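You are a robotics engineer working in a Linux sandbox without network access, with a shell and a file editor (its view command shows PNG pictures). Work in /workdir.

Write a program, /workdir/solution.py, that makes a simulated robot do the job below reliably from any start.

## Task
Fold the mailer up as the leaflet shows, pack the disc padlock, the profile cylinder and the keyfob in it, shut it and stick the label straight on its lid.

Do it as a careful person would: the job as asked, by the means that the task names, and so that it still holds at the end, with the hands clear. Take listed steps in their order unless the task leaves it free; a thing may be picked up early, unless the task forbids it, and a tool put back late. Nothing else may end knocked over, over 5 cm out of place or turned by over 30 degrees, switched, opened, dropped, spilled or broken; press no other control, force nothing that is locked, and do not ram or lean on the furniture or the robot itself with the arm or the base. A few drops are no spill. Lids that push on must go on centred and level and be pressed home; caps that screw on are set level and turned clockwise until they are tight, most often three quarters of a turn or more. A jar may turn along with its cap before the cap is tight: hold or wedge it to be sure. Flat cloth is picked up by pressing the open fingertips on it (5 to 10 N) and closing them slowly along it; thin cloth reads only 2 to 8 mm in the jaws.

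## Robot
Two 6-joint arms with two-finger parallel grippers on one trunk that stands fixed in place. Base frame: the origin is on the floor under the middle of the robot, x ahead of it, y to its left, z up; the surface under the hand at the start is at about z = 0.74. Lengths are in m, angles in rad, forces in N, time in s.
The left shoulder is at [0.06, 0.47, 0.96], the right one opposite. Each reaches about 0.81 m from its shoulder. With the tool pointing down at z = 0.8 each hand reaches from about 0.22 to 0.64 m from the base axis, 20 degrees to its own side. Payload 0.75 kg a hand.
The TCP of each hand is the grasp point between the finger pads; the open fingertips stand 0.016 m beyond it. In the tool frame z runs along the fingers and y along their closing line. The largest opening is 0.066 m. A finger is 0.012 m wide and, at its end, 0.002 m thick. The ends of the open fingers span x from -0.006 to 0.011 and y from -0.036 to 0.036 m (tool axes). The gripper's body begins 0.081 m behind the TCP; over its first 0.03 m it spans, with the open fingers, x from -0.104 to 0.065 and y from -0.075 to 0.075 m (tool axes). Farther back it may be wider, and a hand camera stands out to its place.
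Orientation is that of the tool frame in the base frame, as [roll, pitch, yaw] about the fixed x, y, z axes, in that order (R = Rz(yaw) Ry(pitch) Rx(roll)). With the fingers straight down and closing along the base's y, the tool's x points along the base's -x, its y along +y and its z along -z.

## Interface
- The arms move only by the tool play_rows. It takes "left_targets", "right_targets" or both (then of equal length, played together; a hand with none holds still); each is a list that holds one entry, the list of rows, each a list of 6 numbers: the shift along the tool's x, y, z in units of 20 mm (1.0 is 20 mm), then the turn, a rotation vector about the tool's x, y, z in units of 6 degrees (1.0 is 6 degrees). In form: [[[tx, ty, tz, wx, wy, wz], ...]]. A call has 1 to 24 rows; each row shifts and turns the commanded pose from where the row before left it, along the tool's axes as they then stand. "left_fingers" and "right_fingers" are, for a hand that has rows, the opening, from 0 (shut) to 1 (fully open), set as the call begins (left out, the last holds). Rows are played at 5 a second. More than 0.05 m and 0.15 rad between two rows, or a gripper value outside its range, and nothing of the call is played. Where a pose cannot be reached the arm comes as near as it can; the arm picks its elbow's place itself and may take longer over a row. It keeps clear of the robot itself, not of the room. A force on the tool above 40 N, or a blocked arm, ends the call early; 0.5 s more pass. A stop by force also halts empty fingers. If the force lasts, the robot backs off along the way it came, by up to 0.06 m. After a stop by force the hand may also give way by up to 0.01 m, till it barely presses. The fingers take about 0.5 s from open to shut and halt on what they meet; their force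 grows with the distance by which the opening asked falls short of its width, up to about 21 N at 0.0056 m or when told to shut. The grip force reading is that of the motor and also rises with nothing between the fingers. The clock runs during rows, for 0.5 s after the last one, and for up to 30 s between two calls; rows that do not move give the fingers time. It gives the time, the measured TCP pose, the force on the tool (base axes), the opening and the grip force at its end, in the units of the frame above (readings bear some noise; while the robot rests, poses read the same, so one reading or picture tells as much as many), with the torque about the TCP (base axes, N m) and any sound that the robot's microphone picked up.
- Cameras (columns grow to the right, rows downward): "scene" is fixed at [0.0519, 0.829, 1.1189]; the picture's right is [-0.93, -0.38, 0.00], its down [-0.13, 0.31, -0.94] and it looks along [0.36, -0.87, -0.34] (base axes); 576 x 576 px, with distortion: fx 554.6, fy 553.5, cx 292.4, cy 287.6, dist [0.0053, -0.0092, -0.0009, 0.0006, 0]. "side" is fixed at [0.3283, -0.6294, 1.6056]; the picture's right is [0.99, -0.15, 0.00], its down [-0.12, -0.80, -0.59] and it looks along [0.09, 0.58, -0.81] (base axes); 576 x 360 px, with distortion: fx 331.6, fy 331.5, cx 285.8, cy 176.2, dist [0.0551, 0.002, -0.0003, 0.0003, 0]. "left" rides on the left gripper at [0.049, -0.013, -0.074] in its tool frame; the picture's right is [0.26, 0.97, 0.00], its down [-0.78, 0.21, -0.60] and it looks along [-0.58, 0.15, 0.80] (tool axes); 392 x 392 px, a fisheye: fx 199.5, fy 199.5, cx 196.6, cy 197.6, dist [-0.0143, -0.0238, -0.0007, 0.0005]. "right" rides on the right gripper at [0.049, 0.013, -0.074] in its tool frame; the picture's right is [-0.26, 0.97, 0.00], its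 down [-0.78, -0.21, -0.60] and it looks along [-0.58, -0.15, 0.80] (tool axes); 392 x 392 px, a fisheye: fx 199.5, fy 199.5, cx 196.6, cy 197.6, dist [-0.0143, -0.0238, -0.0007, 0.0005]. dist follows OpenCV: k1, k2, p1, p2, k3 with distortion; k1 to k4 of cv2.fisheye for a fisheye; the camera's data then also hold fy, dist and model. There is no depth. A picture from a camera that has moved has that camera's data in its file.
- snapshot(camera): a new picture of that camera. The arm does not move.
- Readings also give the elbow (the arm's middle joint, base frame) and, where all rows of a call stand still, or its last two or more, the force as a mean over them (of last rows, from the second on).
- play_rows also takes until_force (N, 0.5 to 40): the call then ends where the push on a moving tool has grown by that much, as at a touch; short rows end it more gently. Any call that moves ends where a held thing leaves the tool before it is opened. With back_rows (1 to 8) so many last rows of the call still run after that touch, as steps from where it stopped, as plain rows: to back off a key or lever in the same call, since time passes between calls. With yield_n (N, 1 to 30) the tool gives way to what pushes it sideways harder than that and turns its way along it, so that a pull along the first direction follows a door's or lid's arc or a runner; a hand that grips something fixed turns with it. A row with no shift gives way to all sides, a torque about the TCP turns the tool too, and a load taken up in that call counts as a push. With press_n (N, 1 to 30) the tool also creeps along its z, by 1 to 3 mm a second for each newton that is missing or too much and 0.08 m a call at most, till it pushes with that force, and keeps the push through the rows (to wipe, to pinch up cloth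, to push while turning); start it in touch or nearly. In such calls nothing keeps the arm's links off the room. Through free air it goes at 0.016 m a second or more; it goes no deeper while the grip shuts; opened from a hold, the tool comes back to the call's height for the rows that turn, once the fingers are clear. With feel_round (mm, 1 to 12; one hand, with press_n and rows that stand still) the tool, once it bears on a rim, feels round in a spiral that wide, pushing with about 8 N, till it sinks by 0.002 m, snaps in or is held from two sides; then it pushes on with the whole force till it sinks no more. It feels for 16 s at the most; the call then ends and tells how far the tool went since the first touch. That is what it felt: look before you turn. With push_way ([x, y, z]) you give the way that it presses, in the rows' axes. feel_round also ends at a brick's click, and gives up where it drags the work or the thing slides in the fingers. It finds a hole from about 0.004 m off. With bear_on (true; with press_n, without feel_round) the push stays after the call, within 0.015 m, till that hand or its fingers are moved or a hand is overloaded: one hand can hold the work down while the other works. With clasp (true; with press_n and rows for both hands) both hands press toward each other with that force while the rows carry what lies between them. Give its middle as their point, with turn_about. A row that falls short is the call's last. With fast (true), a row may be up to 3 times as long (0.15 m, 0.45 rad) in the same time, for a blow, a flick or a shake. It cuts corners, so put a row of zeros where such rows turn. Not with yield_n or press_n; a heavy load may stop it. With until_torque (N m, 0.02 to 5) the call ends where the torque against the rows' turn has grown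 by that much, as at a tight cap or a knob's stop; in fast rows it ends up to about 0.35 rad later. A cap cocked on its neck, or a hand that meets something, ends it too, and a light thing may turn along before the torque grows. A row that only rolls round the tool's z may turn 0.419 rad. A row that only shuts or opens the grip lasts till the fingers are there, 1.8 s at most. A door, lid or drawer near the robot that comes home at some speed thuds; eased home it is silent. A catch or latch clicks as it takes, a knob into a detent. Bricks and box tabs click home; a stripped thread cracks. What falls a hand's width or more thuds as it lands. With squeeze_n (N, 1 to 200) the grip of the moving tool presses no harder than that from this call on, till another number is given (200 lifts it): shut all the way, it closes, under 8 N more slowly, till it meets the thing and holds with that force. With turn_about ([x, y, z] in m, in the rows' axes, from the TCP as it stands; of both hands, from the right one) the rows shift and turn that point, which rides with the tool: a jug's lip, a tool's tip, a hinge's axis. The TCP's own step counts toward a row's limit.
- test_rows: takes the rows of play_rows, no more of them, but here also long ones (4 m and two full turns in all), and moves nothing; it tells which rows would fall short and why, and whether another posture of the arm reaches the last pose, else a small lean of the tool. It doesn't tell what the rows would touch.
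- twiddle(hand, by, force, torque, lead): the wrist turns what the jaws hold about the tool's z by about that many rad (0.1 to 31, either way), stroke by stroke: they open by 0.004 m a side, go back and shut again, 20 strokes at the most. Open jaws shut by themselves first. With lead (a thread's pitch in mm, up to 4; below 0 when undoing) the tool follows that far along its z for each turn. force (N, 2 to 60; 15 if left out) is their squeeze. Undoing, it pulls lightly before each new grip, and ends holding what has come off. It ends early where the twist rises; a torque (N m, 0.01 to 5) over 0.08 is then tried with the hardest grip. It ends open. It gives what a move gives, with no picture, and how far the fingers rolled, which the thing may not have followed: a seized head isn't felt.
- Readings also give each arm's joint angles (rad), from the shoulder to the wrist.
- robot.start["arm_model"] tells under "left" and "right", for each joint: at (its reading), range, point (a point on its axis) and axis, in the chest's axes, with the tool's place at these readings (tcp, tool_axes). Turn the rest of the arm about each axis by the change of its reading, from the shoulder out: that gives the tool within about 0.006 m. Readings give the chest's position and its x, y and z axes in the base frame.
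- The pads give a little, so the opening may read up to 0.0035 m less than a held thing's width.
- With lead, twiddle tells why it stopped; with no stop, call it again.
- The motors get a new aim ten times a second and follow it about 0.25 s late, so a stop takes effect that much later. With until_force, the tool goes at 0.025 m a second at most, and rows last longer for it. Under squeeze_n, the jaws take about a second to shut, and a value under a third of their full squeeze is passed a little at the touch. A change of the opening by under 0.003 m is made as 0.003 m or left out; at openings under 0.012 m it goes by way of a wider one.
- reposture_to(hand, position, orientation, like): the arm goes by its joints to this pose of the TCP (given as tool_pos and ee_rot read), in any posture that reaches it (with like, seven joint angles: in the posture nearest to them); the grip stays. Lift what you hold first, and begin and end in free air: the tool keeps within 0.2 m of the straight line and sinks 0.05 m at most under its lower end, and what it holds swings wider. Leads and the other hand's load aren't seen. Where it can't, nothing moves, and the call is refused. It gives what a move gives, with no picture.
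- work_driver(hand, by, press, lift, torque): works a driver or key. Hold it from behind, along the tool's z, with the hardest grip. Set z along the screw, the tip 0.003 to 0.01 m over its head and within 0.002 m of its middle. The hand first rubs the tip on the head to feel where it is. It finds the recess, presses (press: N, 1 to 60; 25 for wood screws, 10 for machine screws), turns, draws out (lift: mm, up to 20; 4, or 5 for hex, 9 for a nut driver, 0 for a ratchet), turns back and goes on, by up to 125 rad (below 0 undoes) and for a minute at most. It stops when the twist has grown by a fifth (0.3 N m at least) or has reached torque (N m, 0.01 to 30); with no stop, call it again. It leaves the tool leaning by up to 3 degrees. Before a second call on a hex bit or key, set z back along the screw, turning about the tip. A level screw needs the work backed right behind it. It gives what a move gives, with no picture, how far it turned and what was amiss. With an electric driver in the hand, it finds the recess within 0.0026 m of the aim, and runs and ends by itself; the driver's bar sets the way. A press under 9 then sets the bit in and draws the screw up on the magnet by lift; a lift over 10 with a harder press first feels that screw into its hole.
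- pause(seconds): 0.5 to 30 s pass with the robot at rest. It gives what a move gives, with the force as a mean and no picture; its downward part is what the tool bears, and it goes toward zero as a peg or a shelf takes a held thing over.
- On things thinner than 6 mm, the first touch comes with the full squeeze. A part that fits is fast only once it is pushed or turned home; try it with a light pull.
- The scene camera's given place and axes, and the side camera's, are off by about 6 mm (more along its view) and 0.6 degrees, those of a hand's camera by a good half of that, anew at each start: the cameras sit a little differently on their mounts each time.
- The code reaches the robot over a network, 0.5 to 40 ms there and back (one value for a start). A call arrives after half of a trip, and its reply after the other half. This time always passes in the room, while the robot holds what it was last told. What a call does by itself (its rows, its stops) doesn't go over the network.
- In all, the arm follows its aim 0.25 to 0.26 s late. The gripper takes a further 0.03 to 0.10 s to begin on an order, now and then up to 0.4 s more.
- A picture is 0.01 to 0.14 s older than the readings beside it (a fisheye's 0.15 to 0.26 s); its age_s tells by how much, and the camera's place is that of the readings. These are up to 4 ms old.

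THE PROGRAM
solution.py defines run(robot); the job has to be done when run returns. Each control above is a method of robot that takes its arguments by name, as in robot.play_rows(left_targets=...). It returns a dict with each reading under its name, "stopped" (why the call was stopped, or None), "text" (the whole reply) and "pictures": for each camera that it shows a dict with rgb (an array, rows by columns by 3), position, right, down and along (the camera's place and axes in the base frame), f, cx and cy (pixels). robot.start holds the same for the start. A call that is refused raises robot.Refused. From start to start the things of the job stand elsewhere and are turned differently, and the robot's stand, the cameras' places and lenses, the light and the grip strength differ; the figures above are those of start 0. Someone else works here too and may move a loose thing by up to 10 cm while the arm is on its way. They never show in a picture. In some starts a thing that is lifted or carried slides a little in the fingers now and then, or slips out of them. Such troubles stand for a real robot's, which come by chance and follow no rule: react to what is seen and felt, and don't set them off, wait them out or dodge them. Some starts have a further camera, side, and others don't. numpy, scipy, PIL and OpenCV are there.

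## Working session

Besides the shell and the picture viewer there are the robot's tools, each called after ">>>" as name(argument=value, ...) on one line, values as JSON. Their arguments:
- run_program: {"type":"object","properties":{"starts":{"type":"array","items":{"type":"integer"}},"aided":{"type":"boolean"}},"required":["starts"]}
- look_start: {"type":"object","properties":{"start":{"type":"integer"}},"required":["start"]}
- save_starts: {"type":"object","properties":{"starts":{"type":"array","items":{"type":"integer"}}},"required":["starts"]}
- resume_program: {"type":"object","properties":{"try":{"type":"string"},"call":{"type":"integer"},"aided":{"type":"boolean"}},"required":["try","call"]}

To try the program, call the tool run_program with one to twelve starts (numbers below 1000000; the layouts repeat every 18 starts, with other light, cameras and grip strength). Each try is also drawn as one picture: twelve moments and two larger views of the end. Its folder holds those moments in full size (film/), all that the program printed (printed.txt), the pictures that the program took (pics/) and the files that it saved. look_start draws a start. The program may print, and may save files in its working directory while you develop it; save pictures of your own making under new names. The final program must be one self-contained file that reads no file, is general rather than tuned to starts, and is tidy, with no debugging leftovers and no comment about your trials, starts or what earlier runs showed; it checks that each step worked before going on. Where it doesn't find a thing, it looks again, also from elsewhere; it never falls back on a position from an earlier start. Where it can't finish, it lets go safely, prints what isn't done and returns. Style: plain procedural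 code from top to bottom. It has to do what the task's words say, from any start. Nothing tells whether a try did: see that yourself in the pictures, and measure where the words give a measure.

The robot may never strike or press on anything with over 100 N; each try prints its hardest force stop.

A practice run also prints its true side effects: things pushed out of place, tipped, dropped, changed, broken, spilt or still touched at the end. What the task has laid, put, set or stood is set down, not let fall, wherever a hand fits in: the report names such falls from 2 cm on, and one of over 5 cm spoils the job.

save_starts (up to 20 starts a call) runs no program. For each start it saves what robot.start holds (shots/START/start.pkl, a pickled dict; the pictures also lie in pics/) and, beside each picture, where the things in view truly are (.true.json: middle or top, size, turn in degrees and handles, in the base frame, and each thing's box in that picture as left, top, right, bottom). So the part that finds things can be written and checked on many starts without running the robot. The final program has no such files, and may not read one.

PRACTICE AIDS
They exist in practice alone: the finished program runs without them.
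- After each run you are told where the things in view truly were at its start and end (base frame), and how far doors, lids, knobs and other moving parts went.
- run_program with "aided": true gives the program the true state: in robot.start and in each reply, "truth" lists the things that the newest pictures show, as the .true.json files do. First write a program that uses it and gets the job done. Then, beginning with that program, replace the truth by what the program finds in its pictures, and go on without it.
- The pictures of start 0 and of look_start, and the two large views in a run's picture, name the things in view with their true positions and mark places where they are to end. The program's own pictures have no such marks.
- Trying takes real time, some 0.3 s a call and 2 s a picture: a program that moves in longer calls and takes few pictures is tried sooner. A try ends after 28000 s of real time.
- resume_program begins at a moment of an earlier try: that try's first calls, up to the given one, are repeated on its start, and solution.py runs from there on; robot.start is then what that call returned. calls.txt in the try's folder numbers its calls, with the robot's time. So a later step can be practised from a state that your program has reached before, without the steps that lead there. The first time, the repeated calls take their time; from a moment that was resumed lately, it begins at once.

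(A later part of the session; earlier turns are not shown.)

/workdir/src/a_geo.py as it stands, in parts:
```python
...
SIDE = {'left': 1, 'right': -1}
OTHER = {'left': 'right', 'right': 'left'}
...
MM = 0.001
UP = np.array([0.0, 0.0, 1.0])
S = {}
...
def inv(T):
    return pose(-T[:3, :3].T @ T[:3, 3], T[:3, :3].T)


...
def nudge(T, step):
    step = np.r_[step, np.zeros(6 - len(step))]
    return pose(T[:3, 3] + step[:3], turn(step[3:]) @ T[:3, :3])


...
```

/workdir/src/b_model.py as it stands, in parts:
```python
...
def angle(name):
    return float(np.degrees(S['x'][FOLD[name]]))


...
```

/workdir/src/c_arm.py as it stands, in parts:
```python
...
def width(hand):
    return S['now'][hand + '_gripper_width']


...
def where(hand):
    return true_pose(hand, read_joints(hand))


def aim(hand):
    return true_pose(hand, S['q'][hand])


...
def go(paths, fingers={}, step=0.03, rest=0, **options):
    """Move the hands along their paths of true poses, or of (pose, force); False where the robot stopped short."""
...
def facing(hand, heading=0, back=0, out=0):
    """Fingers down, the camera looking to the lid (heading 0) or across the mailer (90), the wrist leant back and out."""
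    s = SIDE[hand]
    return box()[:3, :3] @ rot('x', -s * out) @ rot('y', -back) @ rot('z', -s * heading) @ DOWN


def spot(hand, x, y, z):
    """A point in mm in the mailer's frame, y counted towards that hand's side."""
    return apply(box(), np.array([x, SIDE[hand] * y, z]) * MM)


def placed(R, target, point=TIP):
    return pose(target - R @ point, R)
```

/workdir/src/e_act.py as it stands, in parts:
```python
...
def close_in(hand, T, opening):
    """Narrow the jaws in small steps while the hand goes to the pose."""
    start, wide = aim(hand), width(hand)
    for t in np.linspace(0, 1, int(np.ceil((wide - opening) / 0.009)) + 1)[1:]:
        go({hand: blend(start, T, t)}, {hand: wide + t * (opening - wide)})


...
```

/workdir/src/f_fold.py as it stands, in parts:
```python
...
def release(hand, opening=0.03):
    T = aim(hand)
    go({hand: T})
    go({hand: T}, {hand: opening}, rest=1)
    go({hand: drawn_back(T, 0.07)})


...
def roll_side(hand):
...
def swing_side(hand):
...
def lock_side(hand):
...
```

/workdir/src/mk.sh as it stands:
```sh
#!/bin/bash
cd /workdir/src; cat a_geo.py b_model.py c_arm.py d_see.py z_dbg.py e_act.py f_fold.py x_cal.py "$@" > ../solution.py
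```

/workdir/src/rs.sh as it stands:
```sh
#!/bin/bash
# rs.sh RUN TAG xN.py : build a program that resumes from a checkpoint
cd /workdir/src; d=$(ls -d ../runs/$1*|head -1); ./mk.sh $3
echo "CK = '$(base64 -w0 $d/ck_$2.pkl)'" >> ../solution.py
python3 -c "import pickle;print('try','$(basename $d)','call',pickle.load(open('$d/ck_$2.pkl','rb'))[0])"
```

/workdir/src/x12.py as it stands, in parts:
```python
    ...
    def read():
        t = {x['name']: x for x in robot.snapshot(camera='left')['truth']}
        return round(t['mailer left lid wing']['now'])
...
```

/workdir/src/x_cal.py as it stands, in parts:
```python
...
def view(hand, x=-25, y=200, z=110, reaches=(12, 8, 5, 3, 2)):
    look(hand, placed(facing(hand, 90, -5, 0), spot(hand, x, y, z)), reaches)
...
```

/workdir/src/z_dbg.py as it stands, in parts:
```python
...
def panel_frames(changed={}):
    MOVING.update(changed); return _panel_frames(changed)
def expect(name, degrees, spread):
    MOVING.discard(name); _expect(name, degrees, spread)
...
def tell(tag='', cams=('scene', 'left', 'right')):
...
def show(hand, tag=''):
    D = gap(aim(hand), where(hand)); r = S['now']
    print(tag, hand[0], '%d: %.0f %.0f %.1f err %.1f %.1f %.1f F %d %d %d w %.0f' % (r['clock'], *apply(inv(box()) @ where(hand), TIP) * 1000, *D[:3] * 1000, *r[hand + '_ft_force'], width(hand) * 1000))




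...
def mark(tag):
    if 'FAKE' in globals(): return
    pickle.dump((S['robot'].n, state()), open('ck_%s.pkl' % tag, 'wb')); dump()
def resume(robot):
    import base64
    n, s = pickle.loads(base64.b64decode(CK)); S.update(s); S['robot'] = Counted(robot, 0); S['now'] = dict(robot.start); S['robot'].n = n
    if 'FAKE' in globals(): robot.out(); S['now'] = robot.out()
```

```bash
cd /workdir/src; cat f_fold.py x_cal.py x14.py
```

```text
# ---------------------------------------------------------------- folding

def take_flap(name, x, edge, T, held_at):
    """Flick a flap on the left off the table and pinch it."""
    for attempt in range(3):
        hold('right', *held_at)
        flick('left', name, x, edge, facing('left', 0, 0, 16), {name: 1}, 80)
        scoop('left', name, x, edge, T)
        if pinch('left', T):
            return True
        tell('missed')
        go({'left': T}, {'left': OPENING}, rest=2)
        go({'left': drawn_back(T, 0.06)})
        let_go('right')
    return False


def raise_back_wall():
    grip = ('left wing', 195, 125, 1, ('back', 'lid', 'left wing'))
    path = steer(*grip, [(88, 0, 0, 50), (88, 40, 0, 35), (88, 88, 0, 15), (88, 44, 0, 25)])
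    if not take_flap('left wing', 200, 150.6, path[0], (165, 50, 35)):
        return False
    let_go('right')
    hold('right', -20, 60, 30)
    go({'left': path})
    let_go('right')
    hold('right', -15, 168, 40)
    go({'left': steer(*grip, [(88, 44, 0, 25), (88, 90, 0, 10), (88, 130, 0, -12), (88, 153, 0, -28)])})
    wait(25); tell('top'); show('left')
    go({'left': steer(*grip, [(88, 153, 0, -28), (88, 130, 3, -12), (88, 98, 18, 0), (88, 88, 8, 5)])})
    go({'left': aim('left')}, {'left': 0.04}, rest=2)
    go({'left': drawn_back(aim('left'), 0.06)})
    expect('back', 82, 4), expect('lid', 7, 3), expect('left wing', 4, 5)
    for side in HANDS:
        expect(side + ' back ear', -8, 4)
    let_go('right')
    return True


def raise_front_wall():
    grip = ('left front ear', -106, 130, -1, ('front', 'left front ear'))
    path = steer(*grip, [(90, 0, 50), (110, 40, 30), (130, 80, 0), (130, 92, -10)])
    if not take_flap('left front ear', -95, 158.4, path[0], (-22, 22, 24, 0, 0, 170)):
        return False
    go({'left': path[:-4]}); show('left')
    let_go('right')
    hold('right', -15, 178, 40)
    go({'left': path[-4:]}); tell('up'); show('left')
    path = steer(*grip, [(130, 92, -10), (120, 110, -30), (110, 130, -40), (100, 150, -40)])
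    go({'left': path}); tell('top'); show('left')
    insist('left', path[-1])
    wait(25); tell('top'); show('left')
    go({'left': path[::-1]})
    go({'left': aim('left')}, {'left': 0.04}, rest=2)
    go({'left': drawn_back(aim('left'), 0.06)})
    expect('front', 84, 4)
    for side in HANDS:
        expect(side + ' front ear', -6, 4)
    let_go('right')
    return True


def grip_front(hand, degrees):
    """Pinch the front wall from above and press the mailer to the table by it."""
    R = facing(hand, 90, 0, 35)
    found, held = (placed(R, on_panel('front', {'front': a}, -108, SIDE[hand] * 50)) for a in (angle('front'), degrees))
    travel(hand, drawn_back(found, 0.07))
    go({hand: drawn_back(found, 0.04)}, {hand: 0.04})
    go({hand: found})
    if not pinch(hand, found):
        return False
    go({hand: [held, (held, -UP * 14)]})
    return True


def grip_side(hand):
    """Pinch the back ear, or the wall that is rolled over it, pull the back wall upright and press the mailer down."""
    name = hand + ' back ear'
    frames = [panel_frames({'back': a, name: 90})[name] for a in np.linspace(angle('back'), 85, 4)]
    upright = placed(facing(hand, 180, 26, -3), apply(frames[-1], np.array([106, SIDE[hand] * 138, 0]) * MM))
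    path = [frame @ inv(frames[-1]) @ upright for frame in frames]
    travel(hand, drawn_back(path[0], 0.07))
    go({hand: drawn_back(path[0], 0.04)}, {hand: 0.04})
    go({hand: path[0]})
    if not pinch(hand, path[0]):
        return False
    go({hand: path[1:]})
    go({hand: (path[-1], -UP * 12)})
    expect('back', 85, 2)
    return True


def release(hand, opening=0.03):
    T = aim(hand)
    go({hand: T})
    go({hand: T}, {hand: opening}, rest=1)
    go({hand: drawn_back(T, 0.07)})


def fold_front_ear(hand):
    name, R = hand + ' front ear', facing(hand, 0, 5, 12)
    path = [placed(R, on_panel(name, {'front': 85, name: degrees}, -118, SIDE[hand] * 138, -12) - UP * 0.008)
            for degrees, in between([(-25,), (172,)], 12)]
    travel(hand, nudge(path[0], UP * 0.07))
    go({hand: nudge(path[0], UP * 0.03)}, {hand: 0})
    go({hand: path})
    wait(2)
    go({hand: path[::-1][:8] + [nudge(path[-9], UP * 0.06)]})
    expect(name, 90, 6)


def fold_back_ear(hand):
    name, s = hand + ' back ear', SIDE[hand]
    path = []
    for degrees, z, heading, back, out in between([(-33, 32, 90, 7, 56), (35, 30, 75, 20, 55), (80, 26, 60, 34, 46), (120, 22, 45, 42, 33), (163, 18, 45, 42, 32)], 12):
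        R = facing(hand, heading, back, out)
        push = panel_frames({name: degrees})[name][:3, 2]
        path.append(placed(R, on_panel(name, {name: degrees}, 61.5 + z, s * 146, -1.5), leading(R, push)))
    travel(hand, nudge(drawn_back(path[0], 0.07), UP * 0.04), -1)
    go({hand: [drawn_back(path[0], 0.03), path[0]]}, {hand: 0})
    go({hand: path}); insist(hand, path[-1]); wait(2)
    go({hand: [path[-2], path[-3], drawn_back(path[-3], 0.11)]})
    expect(name, 90, 6)


def roll_side(hand):
    s, holder = SIDE[hand], OTHER[hand]
    chain = outer, top, inner = [hand + name for name in (' outer wall', ' wall top', ' inner wall')]
    print(grip_front(holder, 88)); held = aim(holder)
    go({holder: nudge(held, UP * 0.02 + box()[:3, 0] * 0.004)}, step=0.008)
    path = steer(inner, -38, s * 222, -s, chain, [(s * 95, 0, 25, 25), (s * 100, 45, 15, 15), (s * 105, 85, 8, 8)])
    scoop(hand, inner, -38, 243, path[0])
    go({holder: [held, (held, -UP * 14)]}, step=0.005)
    go({hand: path[0]})
    print(pinch(hand, path[0]))
    go({hand: path + path[::-1][:7]})
    release(hand, 0.04); tell('released')
    for name, degrees in zip(chain, (40, 4, 8)):
        expect(name, degrees, 6)
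    release(holder)


def swing_side(hand):
    s, holder = SIDE[hand], OTHER[hand]
    chain = outer, top, inner = [hand + name for name in (' outer wall', ' wall top', ' inner wall')]
    print(grip_side(holder))
    path, opening = [], 0.048
    for a, b, heading, out in between([(27, 10, 135, 22), (52, 20, 145, 20), (70, 60, 165, 14), (84, 85, 180, 6), (91, 95, 180, 0)]):
        R = facing(hand, heading, 0, out)
        tip = finger_towards(R, -s * box()[:3, 1], opening + 0.002)
        path.append(against(inner, {outer: a, top: b / 2, inner: b / 2}, -28, s * 243, 30, R, tip, 23))
    ready = nudge(path[0], s * box()[:3, 1] * 0.006)
    travel(hand, nudge(ready, UP * 0.08 + s * box()[:3, 1] * 0.02))
    go({hand: ready}, {hand: opening})
    go({hand: path}); tell('level'); show(hand)
    go({holder: (panel_frames({'back': 89})['back'] @ inv(panel_frames()['back']) @ aim(holder), -UP * 12)})
    expect('back', 89, 2)
    outside = finger_towards(R, s * box()[:3, 1], opening)
    go({hand: [placed(R, spot(hand, -28, 106, z), outside) for z in (42, 28)]}, step=0.012); mark('down' + hand)


def lock_side(hand):
    s, holder, R = SIDE[hand], OTHER[hand], facing(hand, 180, 0, 0)
    chain = outer, top, inner = [hand + name for name in (' outer wall', ' wall top', ' inner wall')]
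    T = placed(R, spot(hand, -28, 100, 24))
    close_in(hand, T, 0.02)
    go({hand: [nudge(T, UP * 0.004), nudge(T, UP * 0.008)]}, {hand: 0}, rest=5, squeeze_n=12); tell('shut'); show(hand)
    T = where(hand)
    go({hand: T}, {hand: 0}, rest=2, squeeze_n=5); tell('light'); show(hand)
    for k in (4, 8, 12):
        go({hand: (nudge(T, -UP * k * MM), -UP * 8)}, rest=1); tell(k); show(hand)
    go({hand: aim(hand)}, squeeze_n=200)
    release(hand, width(hand) + 0.014); tell('open')
    for name in chain:
        expect(name, 90, 3)
    release(holder)


def calibrate(robot):
    begin(Counted(robot))
    for hand, s in SIDE.items(): repose(hand, posture(hand, pose([0.33, s * 0.17, 0.99], DOWN)))
    search_blank([picture_of(hand) for hand in HANDS])
    go({hand: pose([0.36, s * 0.3, 0.95], DOWN) for hand, s in SIDE.items()})
    c = box()[:3, 3]
    for hand, s in SIDE.items():
        pictures = []
        for x, y, z, heading, out, opening in ((0.08, 0.05, 0.19, 0, 10, 0.066), (0.10, 0.10, 0.15, 90, 0, 0.066), (0.06, 0.13, 0.08, 90, 30, 0.033), (0.06, 0.16, 0.08, 0, 35, 0.066)):
            go({hand: pose(c + [x, s * y, z], box()[:3, :3].T @ facing(hand, heading, 0, out))}, {hand: opening}, rest=2)
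            pictures.append(picture_of(hand))
        fit_mount(hand, pictures)
        ([round(float(fit_mailer(p, (30, 25, 15, 8, 5, 3, 2) if k < 2 else (15, 8, 5, 3, 2))), 2) for k, p in enumerate(pictures)])
        go({hand: [nudge(aim(hand), UP * 0.05), pose([0.38, s * 0.25, 0.92], DOWN)]})
def look(hand, T=None, reaches=(12, 8, 5, 3, 2)):
    if T is not None: travel(hand, T); go({hand: T}, {hand: OPENING}, rest=2)
    may_have_slid(0.006)
    for n in NAMES[1:]:
        if abs(angle(n)) > 1: S['P'][FOLD[n], FOLD[n]] += np.radians(3) ** 2
    share = S['share'] = fit_mailer(picture_of(hand), reaches)
    print('look', hand, round(float(share), 2), np.round(S['x'][PLACE], 3), brief({n: angle(n) for n in NAMES}))
def view(hand, x=-25, y=200, z=110, reaches=(12, 8, 5, 3, 2)):
    look(hand, placed(facing(hand, 90, -5, 0), spot(hand, x, y, z)), reaches)
def shift(x, y, at, X=-25):
    for _ in range(3):
        drag(x, y, 0, at, (90, 0, 0))
        view('left', X, 190, 150, (25, 15, 8, 5, 3, 2)); view('right', X, 190, 110); 
        if (abs(S['x'][PLACE] - [x, y, 0]) < [0.01, 0.012, 0.07]).all(): break
def run(robot):
    calibrate(robot)
    shift(0.305, 0.05, (95, 135), 110); mark('w1')
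    if not raise_back_wall(): return dump()
    tell('back wall'); mark('back')
    shift(0.39, 0.085, (-25, 178)); mark('w2')
    for hand in HANDS:
        hold(OTHER[hand], -15, 170, 42)
        fold_back_ear(hand); tell('back ear')
        let_go(OTHER[hand])
    view('right'); view('left'); mark('bears')
    if not raise_front_wall(): return dump()
    tell('front wall')
    view('right'); view('left'); mark('front')
```

>>> resume_program(try="045_start12", call=396, aided=true)

```text
start 12: the program ran to its end; ended at 576 s after 34 calls; force stops 0; side effects: none; picture: runs/046_start12/film.png
truly, at the start (base frame, m): mailer middle [0.336, 0.004, 0.741], turned -64.0 degrees; disc padlock middle [0.687, 0.405, 0.749], turned -6.0 degrees; mailer inside top [0.34, 0.006, 0.743], turned -64.0 degrees; profile cylinder middle [0.541, 0.304, 0.748], turned 146.0 degrees; keyfob middle [0.681, 0.216, 0.748], turned 13.0 degrees; label middle [0.5, -0.33, 0.815], turned -95.0 degrees; mailer right outer wall middle [0.396, -0.119, 0.741], turned to 0.0 degrees (shut 90.0, open 0.0); mailer front wall middle [0.251, -0.038, 0.741], turned to 0.0 degrees (shut 90.0, open 0.0); mailer left lid wing middle [0.454, 0.192, 0.741], turned to 0.0 degrees (shut 90.0, open 0.0); mailer back wall middle [0.422, 0.046, 0.741], turned to -0.0 degrees (shut 90.0, open 0.0); mailer right front ear middle [0.308, -0.152, 0.741], turned to -0.0 degrees (shut 90.0, open 0.0); mailer right wall top middle [0.412, -0.152, 0.741], turned to 0.0 degrees (shut 90.0, open 0.0); mailer right back ear middle [0.476, -0.07, 0.741], turned to 0.0 degrees (shut 90.0, open 0.0); mailer left back ear middle [0.364, 0.159, 0.741], turned to 0.0 degrees (shut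 90.0, open 0.0); mailer right inner wall middle [0.428, -0.185, 0.741], turned to 0.0 degrees (shut 90.0, open 0.0); mailer left outer wall middle [0.276, 0.127, 0.741], turned to 0.0 degrees (shut 90.0, open 0.0)
truly, at the end (base frame, m): mailer middle [0.385, 0.089, 0.741], turned -88.0 degrees; disc padlock middle [0.687, 0.405, 0.749], turned -6.0 degrees; mailer inside top [0.389, 0.089, 0.743], turned -88.0 degrees; profile cylinder middle [0.541, 0.304, 0.748], turned 146.0 degrees; keyfob middle [0.681, 0.216, 0.748], turned 13.0 degrees; label middle [0.5, -0.33, 0.815], turned -95.0 degrees; mailer left inner wall middle [0.382, 0.204, 0.816], turned to 43.7 degrees (shut 90.0, open 0.0); mailer left front ear middle [0.348, 0.188, 0.775], turned to 89.6 degrees (shut 90.0, open 0.0); mailer left wall top middle [0.381, 0.234, 0.796], turned to 56.1 degrees (shut 90.0, open 0.0); mailer right front ear middle [0.353, -0.008, 0.775], turned to 97.9 degrees (shut 90.0, open 0.0); mailer left outer wall middle [0.382, 0.213, 0.767], turned to 50.2 degrees (shut 90.0, open 0.0); mailer right lid wing middle [0.457, -0.027, 0.869], turned to 0.1 degrees (shut 90.0, open 0.0); mailer left back ear middle [0.419, 0.19, 0.776], turned to 89.4 degrees (shut 90.0, open 0.0); mailer right back ear middle [0.424, -0.01, 0.776], turned to 91.2 degrees (shut 90.0, open 0.0); mailer left lid wing middle [0.452, 0.207, 0.869], turned to -3.0 degrees (shut 90.0, open 0.0); mailer front wall middle [0.323, 0.087, 0.775], turned to 88.0 degrees (shut 90.0, open 0.0)
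truly, parts that move: mailer right outer wall turns from 90 (shut) to 0 (open) degrees: 0 at the start, 0 to 1.6 on the way, 0 at the end; mailer front wall turns from 90 (shut) to 0 (open) degrees: 0 at the start, 0 to 88.2 on the way, 88 at the end; mailer left lid wing turns from 90 (shut) to 0 (open) degrees: 0 at the start, -3 to 4.3 on the way, -3 at the end; mailer back wall turns from 90 (shut) to 0 (open) degrees: -0 at the start, -0 to 86.6 on the way, 86.6 at the end; mailer right front ear turns from 90 (shut) to 0 (open) degrees: -0 at the start, -0 to 98.1 on the way, 97.9 at the end; mailer right wall top turns from 90 (shut) to 0 (open) degrees: 0 at the start, -0.1 to 0 on the way, -0.1 at the end; mailer right back ear turns from 90 (shut) to 0 (open) degrees: 0 at the start, 0 to 93.4 on the way, 91.2 at the end; mailer left back ear turns from 90 (shut) to 0 (open) degrees: 0 at the start, 0 to 92.6 on the way, 89.4 at the end
shut t560 (-5 5 1 tilt 2) back=94 front=86 LOW=89 LWT=96 LIW=66 LBE=90 LFE=90 ROW=2 RBE=90 RFE=98
 l 560: -28 96 32.3 err 0.5 -4.0 0.3 F 5 -7 -9 w 22
light t561 (-5 5 1 tilt 1) back=94 front=88 LOW=89 LWT=96 LIW=66 LBE=90 LFE=90 RBE=90 RFE=98
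 l 561: -27 96 31.4 err 0.5 0.1 -0.9 F -7 8 1 w 22
4 t563 (-5 4 1 tilt 0) back=91 front=88 LOW=89 LWT=96 LIW=66 LBE=90 LFE=90 RBE=90 RFE=98
 l 563: -27 96 27.2 err 0.7 -0.2 -1.1 F 0 -1 11 w 22
8 t564 (-5 4 1 tilt 0) back=91 front=88 LOW=89 LWT=96 LIW=66 LBE=90 LFE=90 RBE=90 RFE=98
 l 564: -27 96 25.3 err 0.4 0.0 1.0 F 2 0 13 w 23
12 t566 (-5 4 1 tilt 0) back=91 front=88 LOW=89 LWT=96 LIW=66 LBE=90 LFE=90 RBE=90 RFE=98
 l 566: -27 95 20.7 err 0.5 -1.1 0.3 F 3 -3 13 w 24
open t571 (-5 4 1 tilt 0) back=92 front=88 LOW=53 LWT=58 LIW=44 LFE=90 LW=-3 RBE=90 RFE=98
```

```bash
cd /workdir/src; cat z_dbg.py fake.py
```

```text
import pickle
np.set_printoptions(precision=4, suppress=True, linewidth=200)
LOG = []
def state(): return {k: pickle.loads(pickle.dumps(v)) for k, v in S.items() if k not in ('robot', 'now')}
WORST = {}
def cloud(parts):
    t = np.linspace(0, 1, 5)[:, None, None, None]
    return np.concatenate([np.unique((p[:, None] * t + p[None] * (1 - t)).reshape(-1, 3).round(4), axis=0) for p in parts])
def panel_distance(name, frame, points):
    p = apply(inv(frame), points); p = p[abs(p[:, 2]) < 0.03]
    if not len(p): return 0.03
    o = PANELS[name][3]; e = np.roll(o, -1, 0) - o; d = p[:, None, :2] - o
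    t = np.clip((d * e).sum(2) / (e * e).sum(1), 0, 1)
    d = np.where(inside(o, p[:, :2]), 0, np.linalg.norm(d - t[..., None] * e, axis=2).min(1))
    return np.hypot(d, p[:, 2]).min() - 0.0015
def clearances(hand, T, opening=None):
    from scipy.spatial import cKDTree
    if 'palm' not in CACHE: CACHE['palm'] = cloud(PALM)
    def fingers(w):
        k = round(w, 3)
        if k not in CACHE: CACHE[k] = cloud(finger_parts(w))
        return CACHE[k]
    f = fingers(width(hand) if opening is None else opening)
    palm = apply(T, CACHE['palm']); allp = np.r_[palm, apply(T, f)]
    key = ('tree', S['q'][OTHER[hand]].tobytes())
    if key not in CACHE: CACHE[key] = cKDTree(apply(aim(OTHER[hand]), np.r_[CACHE['palm'], fingers(width(OTHER[hand]))]))
    out = {'table': palm[:, 2].min() - TABLE, 'slab': np.maximum(allp[:, 0] - 0.18, allp[:, 2] - 0.833).min(),
           'other': CACHE[key].query(allp[::3], distance_upper_bound=0.05)[0].min() - 0.008,
           'feeder': np.max([0.37 - allp[:, 0], allp[:, 1] + 0.21, allp[:, 2] - 0.815], axis=0).min()}
    tips = np.r_[palm, apply(T, f[f[:, 2] < -0.012])]
    frames = _panel_frames()
    for name in NAMES:
        n = name
        while n and n not in MOVING: n = PANELS[n][0]
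        if n or abs(frames[name][2, 2]) > 0.99 and frames[name][2, 3] < TABLE + 0.01: continue
        out[name] = panel_distance(name, frames[name], tips)
    return out
CACHE = {}
MOVING = set()
_panel_frames, _expect = panel_frames, expect
def panel_frames(changed={}):
    MOVING.update(changed); return _panel_frames(changed)
def expect(name, degrees, spread):
    MOVING.discard(name); _expect(name, degrees, spread)
def warn(*a):
    key = (a[0], a[1], S['now']['clock'] // 20)
    if key not in CACHE and CACHE.get('n', 0) < 40: print('  ', S['now']['clock'], *a); CACHE['n'] = CACHE.get('n', 0) + 1
    CACHE[key] = 1
def trace(what, *a):
    if what == 'reach':
        hand, T, q, miss = a
        lim = S['arm'][hand]['range']
        at = np.round(apply(inv(box()) @ T, TIP) * 1000)
        if miss > 0.002: warn('UNREACHABLE', hand, at, round(miss, 4), np.round(q, 2))
        elif (np.minimum(q - lim[:, 0], lim[:, 1] - q) < 0.07).any() or abs(q - S['q'][hand]).max() > 0.45: warn('NEAR LIMIT/JUMP', hand, at, np.round(q, 2), np.round(q - S['q'][hand], 2))
        elif q[2] < 0.3: warn('STRETCHED', hand, at, np.round(q, 2))
        elif abs(q[4]) < 0.15: warn('SINGULAR', hand, at, np.round(q, 2))
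        for k, v in (clearances(hand, T) if 'FAKE' in globals() else {}).items():
            if v < WORST.get((hand, k), (9,))[0]: WORST[hand, k] = (v, np.round(apply(inv(box()) @ T, TIP) * 1000))
    elif what == 'repose' and 'FAKE' in globals():
        hand, q = a
        for t in np.linspace(0, 1, 16):
            T = true_pose(hand, S['q'][hand] + t * (q - S['q'][hand]))
            for k, v in clearances(hand, T).items():
                if v < 0.014: warn('REPOSE ' + k, hand, round(v * 1000), np.round(apply(inv(box()) @ T, TIP) * 1000))
    elif what == 'played':
        for (hand, k), (v, at) in WORST.items():
            if v < (0.02 if k == "table" else 0.008): warn('CLOSE ' + k, hand, round(v * 1000), at)
        WORST.clear()
        r = S['now']
        extra = [l for l in r['text'].split('\n') if l and not l.startswith(('clock', 'left_', 'right_', 'chest', 'left joints', 'right joints', 'stops so far', 'stopped in'))]
        if extra or r['stopped']: print('   !', r['clock'], r['stopped'], extra)
        LOG.append(('move', {k: v for k, v in r.items() if k not in ('pictures', 'truth')}, {h: S['q'][h].copy() for h in HANDS}))
    elif what == 'picture':
        LOG.append(('picture', a[0], state(), S['now']['clock']))
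    elif what == 'fit':
        picture, uv, seen, fits, on_card, mask, wobble = a
        im = cv2.resize(picture['rgb'][:, :, ::-1], None, fx=2, fy=2)
        im[cv2.resize(mask, None, fx=2, fy=2) == 0] //= 2
        for u, f, c in zip(uv[seen], fits[seen], on_card[seen]): cv2.circle(im, (int(u[0] * 2 + 1), int(u[1] * 2 + 1)), 1, ((255, 200, 0) if c else (0, 255, 0)) if f else ((255, 0, 255) if c else (0, 0, 255)), -1)
        S['nfit'] = S.get('nfit', 0) + 1
        cv2.imwrite('fit%03d.jpg' % S['nfit'], im); S['wobble'] = wobble
def dump(): pickle.dump(LOG, open('log.pkl', 'wb'))
def short(n): return n[7:].replace('front wall', 'front').replace('back wall', 'back').replace('tuck flap', 'tuck').replace('lid wing', 'wing')
def brief(A): return ' '.join('%s=%d' % (n if ' ' not in n else ''.join(w[0] for w in n.split()).upper(), round(A[n])) for n in NAMES if n in A and abs(A[n]) > 1.5)
def tell(tag='', cams=('scene', 'left', 'right')):
    t = {}
    for cam in cams:
        r = S['robot'].snapshot(camera=cam); t.update({x['name']: x for x in r.get('truth', [])})
    m = t.get('mailer', {}); S['truth'] = t
    A = {short(n): v['now'] for n, v in t.items() if 'moves' in v and short(n) in FOLD}
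    if 'centre' in m:
        B = pose(m['centre'], rot('z', m['yaw'] + 90))
        for wall, sg in (('back', 1), ('front', -1)):
            for n, v in t.items():
                if wall not in A and n.endswith(wall + ' ear'):
                    c = apply(inv(B), v['centre']) * 1000; e = np.radians(v['now'])
                    A[wall] = np.degrees(np.arctan2(c[2], sg * c[0] - 61.5) - np.arctan2(29.2 * np.sin(e), 34.5))
    LOG.append(('truth', A, m, S['now']['clock']))
    off = '' if not m else '(%d %d %d tilt %d)' % (*np.round((np.array(m['centre'][:2]) - S['x'][PLACE][:2]) * 1000), round(m['yaw'] + 90 - np.degrees(S['x'][PLACE][2])), m['tilt'])
    print(tag, 't%d' % S['now']['clock'], off, brief(A))
    return A
def true_place(things):
    t = {x['name']: x for x in things}; c = np.array(t['mailer']['centre'])
    return c[0], c[1], np.radians(t['mailer']['yaw'] + 90)
def show(hand, tag=''):
    D = gap(aim(hand), where(hand)); r = S['now']
    print(tag, hand[0], '%d: %.0f %.0f %.1f err %.1f %.1f %.1f F %d %d %d w %.0f' % (r['clock'], *apply(inv(box()) @ where(hand), TIP) * 1000, *D[:3] * 1000, *r[hand + '_ft_force'], width(hand) * 1000))




class Counted:
    def __init__(self, robot, n=0): self.robot, self.n, self.start, self.Refused = robot, n, robot.start, robot.Refused
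    def __getattr__(self, name):
        def call(**a):
            self.n += 1; return getattr(self.robot, name)(**a)
        return call
def mark(tag):
    if 'FAKE' in globals(): return
    pickle.dump((S['robot'].n, state()), open('ck_%s.pkl' % tag, 'wb')); dump()
def resume(robot):
    import base64
    n, s = pickle.loads(base64.b64decode(CK)); S.update(s); S['robot'] = Counted(robot, 0); S['now'] = dict(robot.start); S['robot'].n = n
    if 'FAKE' in globals(): robot.out(); S['now'] = robot.out()


"""Offline dry run: perfect arms, no vision.  usage: fake.py START"""
import sys, pickle, numpy as np
from scipy.spatial.transform import Rotation
sys.path.insert(0,'/workdir/dev'); import util
G={}; exec(compile(open('/workdir/solution.py').read(),'solution.py','exec'),G); S=G['S']
k=int(sys.argv[1]); start=pickle.load(open(f'/workdir/shots/{k}/start.pkl','rb')); th=util.truth(k); start['truth']=list(th.values())
class R:
    class Refused(Exception): pass
    def __init__(s): s.start=start; s.now=dict(start); s.now['clock']=0; s.calls=0
    def out(s):
        s.calls+=1
        for h in G['HANDS']:
            q=S['q'][h]; T=G['forward'](h,q)[0]
            s.now[h+'_tool_pos']=T[:3,3]; s.now[h+'_ee_rot']=Rotation.from_matrix(T[:3,:3]).as_euler('xyz'); s.now[h+'_joint angles']=np.insert(q,2,0)
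        s.now.update(stopped=None,text=''); return dict(s.now)
    def play_rows(s,**a):
        for h in G['HANDS']:
            if h+'_fingers' in a: s.now[h+'_gripper_width']=max(0.002,a[h+'_fingers']*0.066)
        s.now['clock']=round(s.now['clock']+0.5+0.2*len(a.get('left_targets',a.get('right_targets'))[0]),1); return s.out()
    def reposture_to(s,hand,position,orientation,like):
        T=G['pose'](position,Rotation.from_euler('xyz',orientation).as_matrix())
        S['q'][hand]=G['inverse'](hand,T,np.delete(like,2))[0]; return s.out()
    def pause(s,seconds): s.now['clock']+=seconds; return s.out()
    def snapshot(s,camera): return dict(s.now,truth=[])
G['FAKE']=True
G['picture_of']=lambda hand:{'hand':hand}
G['fit_mount']=lambda *a:None
G['fit_mailer']=lambda *a,**k:1.0
G['search_blank']=lambda p:(S['x'].__setitem__(G['PLACE'],G['true_place'](start['truth'])),1.0)[1]
G['dump']=lambda:None
G['tell']=lambda tag='',*a,**k:print('--',tag) or dict(dict.fromkeys(G['NAMES'],90),front=int(sys.argv[2]) if sys.argv[2:] else 90)
G['look']=lambda hand,T=None,*a:T is not None and (G['travel'](hand,T),G['go']({hand:T},{hand:0.066}))
S['share']=1; G['felt']=lambda *a:None
G['show']=lambda *a,**k:None
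if 'label' in th: G['CACHE']['feeder']=G['pose'](th['label']['centre'],G['rot']('z',th['label']['yaw']))@G['pose']([0,0.012,0])
r=R(); G['run'](r); print('calls',r.calls,'time',r.now['clock'])
```

```bash
cd /workdir; ls runs/046_start12 runs/046_start12/film runs/046_start12/pics | head -60; cat runs/046_start12/printed.txt | tail -20; tail -40 runs/046_start12/calls.txt
```

```text
runs/046_start12:
calls.txt
ck_left.pkl
film
film.png
log.pkl
pics
printed.txt
solution.py

runs/046_start12/film:
00_528s.png
01_556s.png
02_556s.png
03_560s.png
04_562s.png
05_563s.png
06_563s.png
07_565s.png
08_567s.png
09_572s.png
10_572s.png
11_576s.png

runs/046_start12/pics:
452_scene.json
452_scene.png
453_left.json
453_left.png
454_right.json
454_right.png
456_scene.json
456_scene.png
457_left.json
457_left.png
458_right.json
458_right.png
460_scene.json
460_scene.png
461_left.json
461_left.png
462_right.json
462_right.png
464_scene.json
464_scene.png
465_left.json
465_left.png
466_right.json
466_right.png
468_scene.json
468_scene.png
469_left.json
469_left.png
470_right.json
470_right.png
475_scene.json
475_scene.png
476_left.json
476_left.png
477_right.json
shut t560 (-5 5 1 tilt 2) back=94 front=86 LOW=89 LWT=96 LIW=66 LBE=90 LFE=90 ROW=2 RBE=90 RFE=98
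 l 560: -28 96 32.3 err 0.5 -4.0 0.3 F 5 -7 -9 w 22
light t561 (-5 5 1 tilt 1) back=94 front=88 LOW=89 LWT=96 LIW=66 LBE=90 LFE=90 RBE=90 RFE=98
 l 561: -27 96 31.4 err 0.5 0.1 -0.9 F -7 8 1 w 22
4 t563 (-5 4 1 tilt 0) back=91 front=88 LOW=89 LWT=96 LIW=66 LBE=90 LFE=90 RBE=90 RFE=98
 l 563: -27 96 27.2 err 0.7 -0.2 -1.1 F 0 -1 11 w 22
8 t564 (-5 4 1 tilt 0) back=91 front=88 LOW=89 LWT=96 LIW=66 LBE=90 LFE=90 RBE=90 RFE=98
 l 564: -27 96 25.3 err 0.4 0.0 1.0 F 2 0 13 w 23
12 t566 (-5 4 1 tilt 0) back=91 front=88 LOW=89 LWT=96 LIW=66 LBE=90 LFE=90 RBE=90 RFE=98
 l 566: -27 95 20.7 err 0.5 -1.1 0.3 F 3 -3 13 w 24
open t571 (-5 4 1 tilt 0) back=92 front=88 LOW=53 LWT=58 LIW=44 LFE=90 LW=-3 RBE=90 RFE=98
391 552.2 s play_rows
392 552.2 s snapshot
393 552.3 s snapshot
394 552.3 s snapshot
395 553.1 s play_rows
396 554.6 s play_rows
397 555.8 s play_rows
398 556.6 s play_rows
399 557.3 s play_rows
400 558.5 s play_rows
401 560.5 s play_rows
402 560.5 s snapshot
403 560.5 s snapshot
404 560.6 s snapshot
405 561.7 s play_rows
406 561.8 s snapshot
407 561.8 s snapshot
408 561.8 s snapshot
409 563.4 s play_rows
410 563.4 s snapshot
411 563.5 s snapshot
412 563.5 s snapshot
413 564.9 s play_rows
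414 565.0 s snapshot
415 565.0 s snapshot
416 565.0 s snapshot
417 566.5 s play_rows
418 566.5 s snapshot
419 566.5 s snapshot
420 566.6 s snapshot
421 567.9 s play_rows
422 568.7 s play_rows
423 570.6 s play_rows
424 571.8 s play_rows
425 571.8 s snapshot
426 571.9 s snapshot
427 571.9 s snapshot
428 573.4 s play_rows
429 574.6 s play_rows
430 575.7 s play_rows
```

View /workdir/runs/046_start12/film.png

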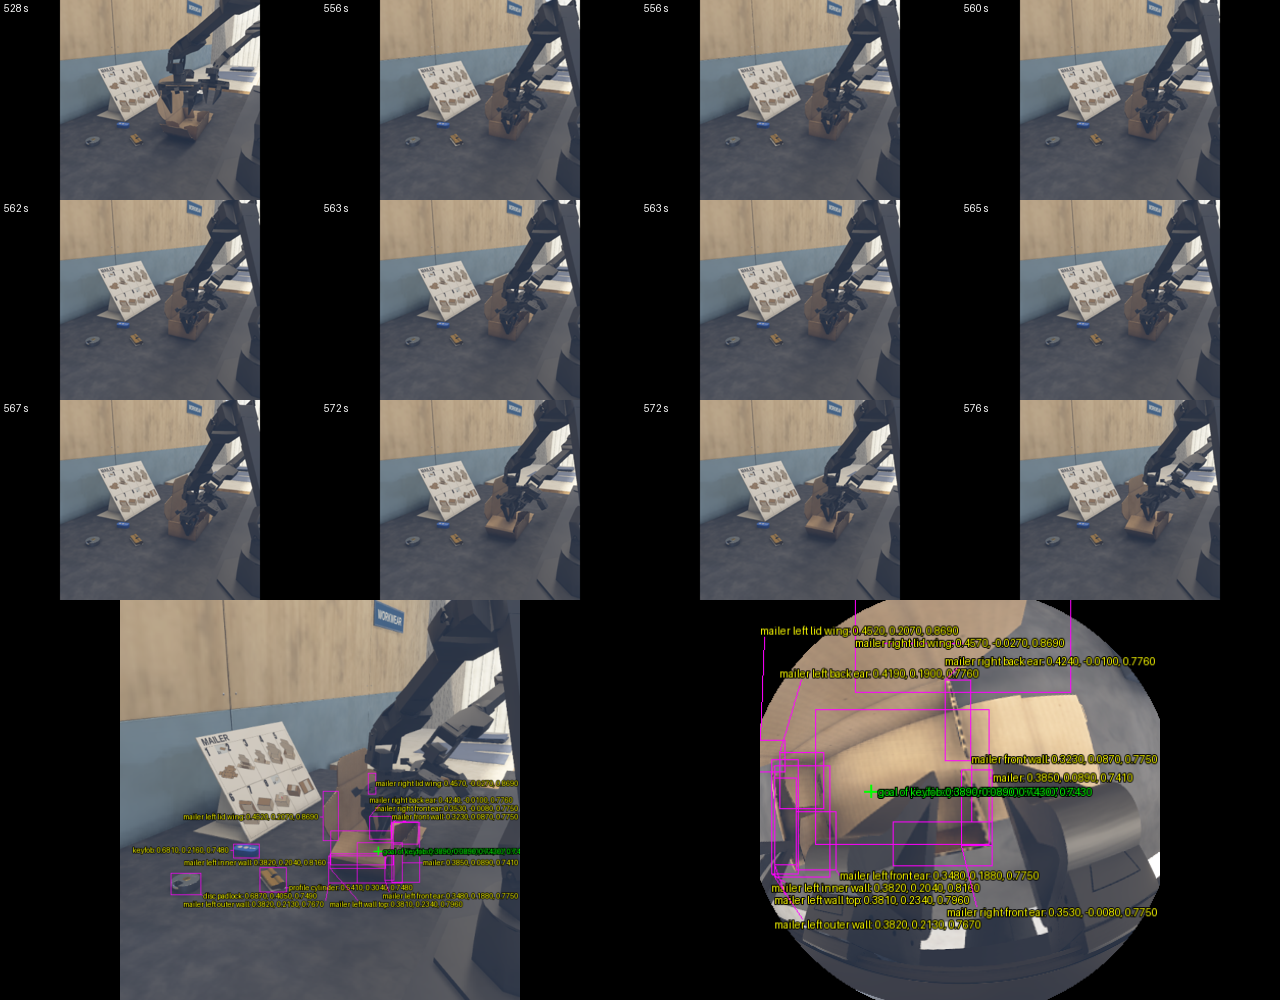

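```bash
cd /workdir/src; cat > x15.py <<'EOF'
def run(robot):
    resume(robot); hand = 'left'
    s, holder, R = SIDE[hand], OTHER[hand], facing(hand, 180, 0, 0)
    T = placed(R, spot(hand, -28, 100, 24))
    close_in(hand, T, 0.02)
    go({hand: [nudge(T, UP * 0.004), nudge(T, UP * 0.008)]}, {hand: 0}, rest=5); tell('shut', ('left',)); show(hand); mark('shut')
    T = where(hand)
    go({hand: T}, {hand: 0}, rest=2, squeeze_n=6); tell('light', ('left',)); show(hand)
    for k in (4, 8, 12, 16):
        go({hand: (nudge(T, -UP * k * MM), -UP * 8)}, rest=1); tell(k, ('left',)); show(hand)
    go({hand: aim(hand)}, squeeze_n=200)
    release(hand, width(hand) + 0.014); tell('open')
EOF
./rs.sh 045 downleft x15.py; python3 fake.py 12 | grep -v '^--' | tail -5
```

```text
try 045_start12 call 396
   7.2 CLOSE left front ear left 5 [-28. 100.  32.]
calls 18 time 15.4
```

>>> resume_program(try="045_start12", call=396, aided=true)

```text
start 12: the program ran to its end; ended at 572 s after 23 calls; force stops 0; side effects: order box right back ear is still touched; picture: runs/047_start12/film.png
truly, at the start (base frame, m): mailer middle [0.336, 0.004, 0.741], turned -64.0 degrees; disc padlock middle [0.687, 0.405, 0.749], turned -6.0 degrees; mailer inside top [0.34, 0.006, 0.743], turned -64.0 degrees; profile cylinder middle [0.541, 0.304, 0.748], turned 146.0 degrees; keyfob middle [0.681, 0.216, 0.748], turned 13.0 degrees; label middle [0.5, -0.33, 0.815], turned -95.0 degrees; mailer right outer wall middle [0.396, -0.119, 0.741], turned to 0.0 degrees (shut 90.0, open 0.0); mailer front wall middle [0.251, -0.038, 0.741], turned to 0.0 degrees (shut 90.0, open 0.0); mailer left lid wing middle [0.454, 0.192, 0.741], turned to 0.0 degrees (shut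 90.0, open 0.0); mailer back wall middle [0.422, 0.046, 0.741], turned to -0.0 degrees (shut 90.0, open 0.0); mailer right front ear middle [0.308, -0.152, 0.741], turned to -0.0 degrees (shut 90.0, open 0.0); mailer right wall top middle [0.412, -0.152, 0.741], turned to 0.0 degrees (shut 90.0, open 0.0); mailer right back ear middle [0.476, -0.07, 0.741], turned to 0.0 degrees (shut 90.0, open 0.0); mailer left back ear middle [0.364, 0.159, 0.741], turned to 0.0 degrees (shut 90.0, open 0.0); mailer right inner wall middle [0.428, -0.185, 0.741], turned to 0.0 degrees (shut 90.0, open 0.0); mailer left outer wall middle [0.276, 0.127, 0.741], turned to 0.0 degrees (shut 90.0, open 0.0)
truly, at the end (base frame, m): mailer middle [0.387, 0.087, 0.741], turned -90.0 degrees; disc padlock middle [0.687, 0.405, 0.749], turned -6.0 degrees; mailer inside top [0.391, 0.087, 0.743], turned -90.0 degrees; profile cylinder middle [0.541, 0.304, 0.748], turned 146.0 degrees; keyfob middle [0.681, 0.216, 0.748], turned 13.0 degrees; label middle [0.5, -0.33, 0.815], turned -95.0 degrees; mailer right back ear middle [0.421, -0.013, 0.773], turned to 90.3 degrees (shut 90.0, open 0.0); mailer left wall top middle [0.386, 0.187, 0.809], turned to 79.9 degrees (shut 90.0, open 0.0); mailer right front ear middle [0.352, -0.009, 0.775], turned to 97.9 degrees (shut 90.0, open 0.0); mailer left front ear middle [0.351, 0.187, 0.775], turned to 89.6 degrees (shut 90.0, open 0.0); mailer right outer wall middle [0.388, -0.05, 0.742], turned to 0.7 degrees (shut 90.0, open 0.0); mailer left inner wall middle [0.386, 0.183, 0.777], turned to 99.4 degrees (shut 90.0, open 0.0); mailer left outer wall middle [0.386, 0.19, 0.775], turned to 90.0 degrees (shut 90.0, open 0.0); mailer right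 lid wing middle [0.444, -0.03, 0.869], turned to 0.1 degrees (shut 90.0, open 0.0); mailer left lid wing middle [0.444, 0.204, 0.869], turned to -3.0 degrees (shut 90.0, open 0.0); mailer right wall top middle [0.388, -0.087, 0.742], turned to -0.1 degrees (shut 90.0, open 0.0)
truly, parts that move: mailer right outer wall turns from 90 (shut) to 0 (open) degrees: 0 at the start, 0 to 1.7 on the way, 0.7 at the end; mailer front wall turns from 90 (shut) to 0 (open) degrees: 0 at the start, 0 to 88.1 on the way, 88.1 at the end; mailer left lid wing turns from 90 (shut) to 0 (open) degrees: 0 at the start, -3 to 0 on the way, -3 at the end; mailer back wall turns from 90 (shut) to 0 (open) degrees: -0 at the start, -0 to -0 on the way, -0 at the end; mailer right front ear turns from 90 (shut) to 0 (open) degrees: -0 at the start, -0 to 98 on the way, 97.9 at the end; mailer right wall top turns from 90 (shut) to 0 (open) degrees: 0 at the start, -0.1 to 0 on the way, -0.1 at the end; mailer right back ear turns from 90 (shut) to 0 (open) degrees: 0 at the start, 0 to 92.5 on the way, 90.3 at the end; mailer left back ear turns from 90 (shut) to 0 (open) degrees: 0 at the start, 0 to 92.6 on the way, 89.6 at the end
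shut t561 (-3 3 1 tilt 1) back=94 front=86 LOW=90 LWT=70 LIW=110 LBE=90 LFE=90 RBE=91 RFE=98
 l 561: -25 100 33.4 err 2.6 0.0 1.3 F 4 -4 -7 w 8
light t562 (-3 3 1 tilt 2) back=95 front=86 LOW=90 LWT=70 LIW=110 LBE=90 LFE=90 ROW=2 RBE=91 RFE=98
 l 562: -25 100 34.5 err 0.3 0.1 1.2 F -4 4 -4 w 8
4 t563 (-2 2 0 tilt 0) back=90 front=87 LOW=90 LWT=72 LIW=108 LBE=90 LFE=90 RBE=90 RFE=98
 l 563: -24 101 28.3 err 1.5 0.6 -1.1 F 0 0 12 w 8
8 t564 (-2 2 0 tilt 0) back=90 front=87 LOW=90 LWT=77 LIW=103 LBE=90 LFE=90 RBE=90 RFE=98
 l 564: -24 101 27.8 err 1.7 0.5 2.4 F 0 -1 19 w 9
12 t565 (-2 2 0 tilt 0) back=90 front=87 LOW=90 LWT=80 LIW=101 LBE=90 LFE=90 RBE=90 RFE=98
 l 565: -23 100 26.5 err 1.9 0.3 5.1 F -1 0 22 w 9
   ! 566.6 None ['heard: click, click']
16 t566 (-2 2 0 tilt 0) back=90 front=87 LOW=90 LWT=80 LIW=100 LBE=90 LFE=90 RBE=90 RFE=98
 l 566: -23 100 22.7 err 2.4 0.6 5.3 F -1 1 24 w 9
open t571 (-2 2 0 tilt 0) back=90 front=88 LOW=90 LWT=80 LIW=99 LBE=90 LFE=90 LW=-3 RBE=90 RFE=98
```

```bash
cd /workdir/src; python3 - <<'EOF'
import re
s=open('f_fold.py').read()
a=s.index('def lock_side')
s=s[:a]+'''def lock_side(hand):
    """Squeeze the rolled wall so that its tabs cross the floor, then drag them down into their slots."""
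    T, clicks = placed(facing(hand, 180, 0, 0), spot(hand, -28, 100, 24)), 0
    close_in(hand, T, 0.02)
    go({hand: [nudge(T, UP * 0.004), nudge(T, UP * 0.008)]}, {hand: 0}, rest=5); show(hand)
    T = where(hand)
    go({hand: T}, {hand: 0}, rest=2, squeeze_n=6)
    for depth in range(4, 25, 4):
        go({hand: (nudge(T, -UP * depth * MM), -UP * 8)}, rest=1); show(hand)
        clicks += S['now']['text'].count('click')
        if clicks >= 2:
            break
    go({hand: where(hand)}, squeeze_n=200)
    release(hand, width(hand) + 0.014); tell('open')
    for name, degrees in ((' outer wall', 90), (' wall top', 80), (' inner wall', 100)):
        expect(hand + name, degrees, 0.5)
    expect(hand + ' front ear', 90, 1), expect(hand + ' back ear', 90, 1)
    release(OTHER[hand])
    return clicks >= 2
'''
s=s.replace('''    frames = [panel_frames({'back': a, name: 90})[name] for a in np.linspace(angle('back'), 85, 4)]''','''    degrees = angle('back') if angle(hand + ' outer wall') > 80 else 85
    frames = [panel_frames({'back': a, name: 90})[name] for a in np.linspace(angle('back'), degrees, 4)]''').replace("""    expect('back', 85, 2)
""","""    expect('back', degrees, 2)
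""")
s=s.replace('''    go({holder: (panel_frames({'back': 89})['back'] @ inv(panel_frames()['back']) @ aim(holder), -UP * 12)})
    expect('back', 89, 2)
''','''    if angle(holder + ' outer wall') < 80:
        go({holder: (panel_frames({'back': 89})['back'] @ inv(panel_frames()['back']) @ aim(holder), -UP * 12)})
        expect('back', 89, 2)
''')
open('f_fold.py','w').write(s)
EOF
cat > x15.py <<'EOF'
def run(robot):
    resume(robot)
    print(lock_side('left')); tell('left done')
    view('right'); view('left'); mark('left')
    roll_side('right'); view('right'); mark('startedright')
    swing_side('right')
    print(lock_side('right')); tell('right done')
    view('right'); view('left'); mark('right')
EOF
./rs.sh 045 downleft x15.py; python3 fake.py 12 | grep -v '^--' | grep -v True
```

```text
try 045_start12 call 396
   7.2 CLOSE left front ear left 5 [-28. 100.  32.]
   12.3 CLOSE front left 6 [-28. 100.  12.]
False
   29.9 CLOSE feeder right -8 [ -38. -228.   36.]
   41.4 CLOSE feeder right -7 [ -38. -205.   39.]
   52.9 CLOSE left outer wall left 2 [ 24. 100.  47.]
   52.9 CLOSE left wall top left 3 [ 24. 100.  47.]
   52.9 CLOSE left inner wall left 3 [ 24. 100.  47.]
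   78.2 CLOSE left outer wall left 2 [ 24. 100.  47.]
   78.2 CLOSE left wall top left 3 [ 24. 100.  47.]
   78.2 CLOSE left inner wall left 3 [ 24. 100.  47.]
False
calls 120 time 81.6
```

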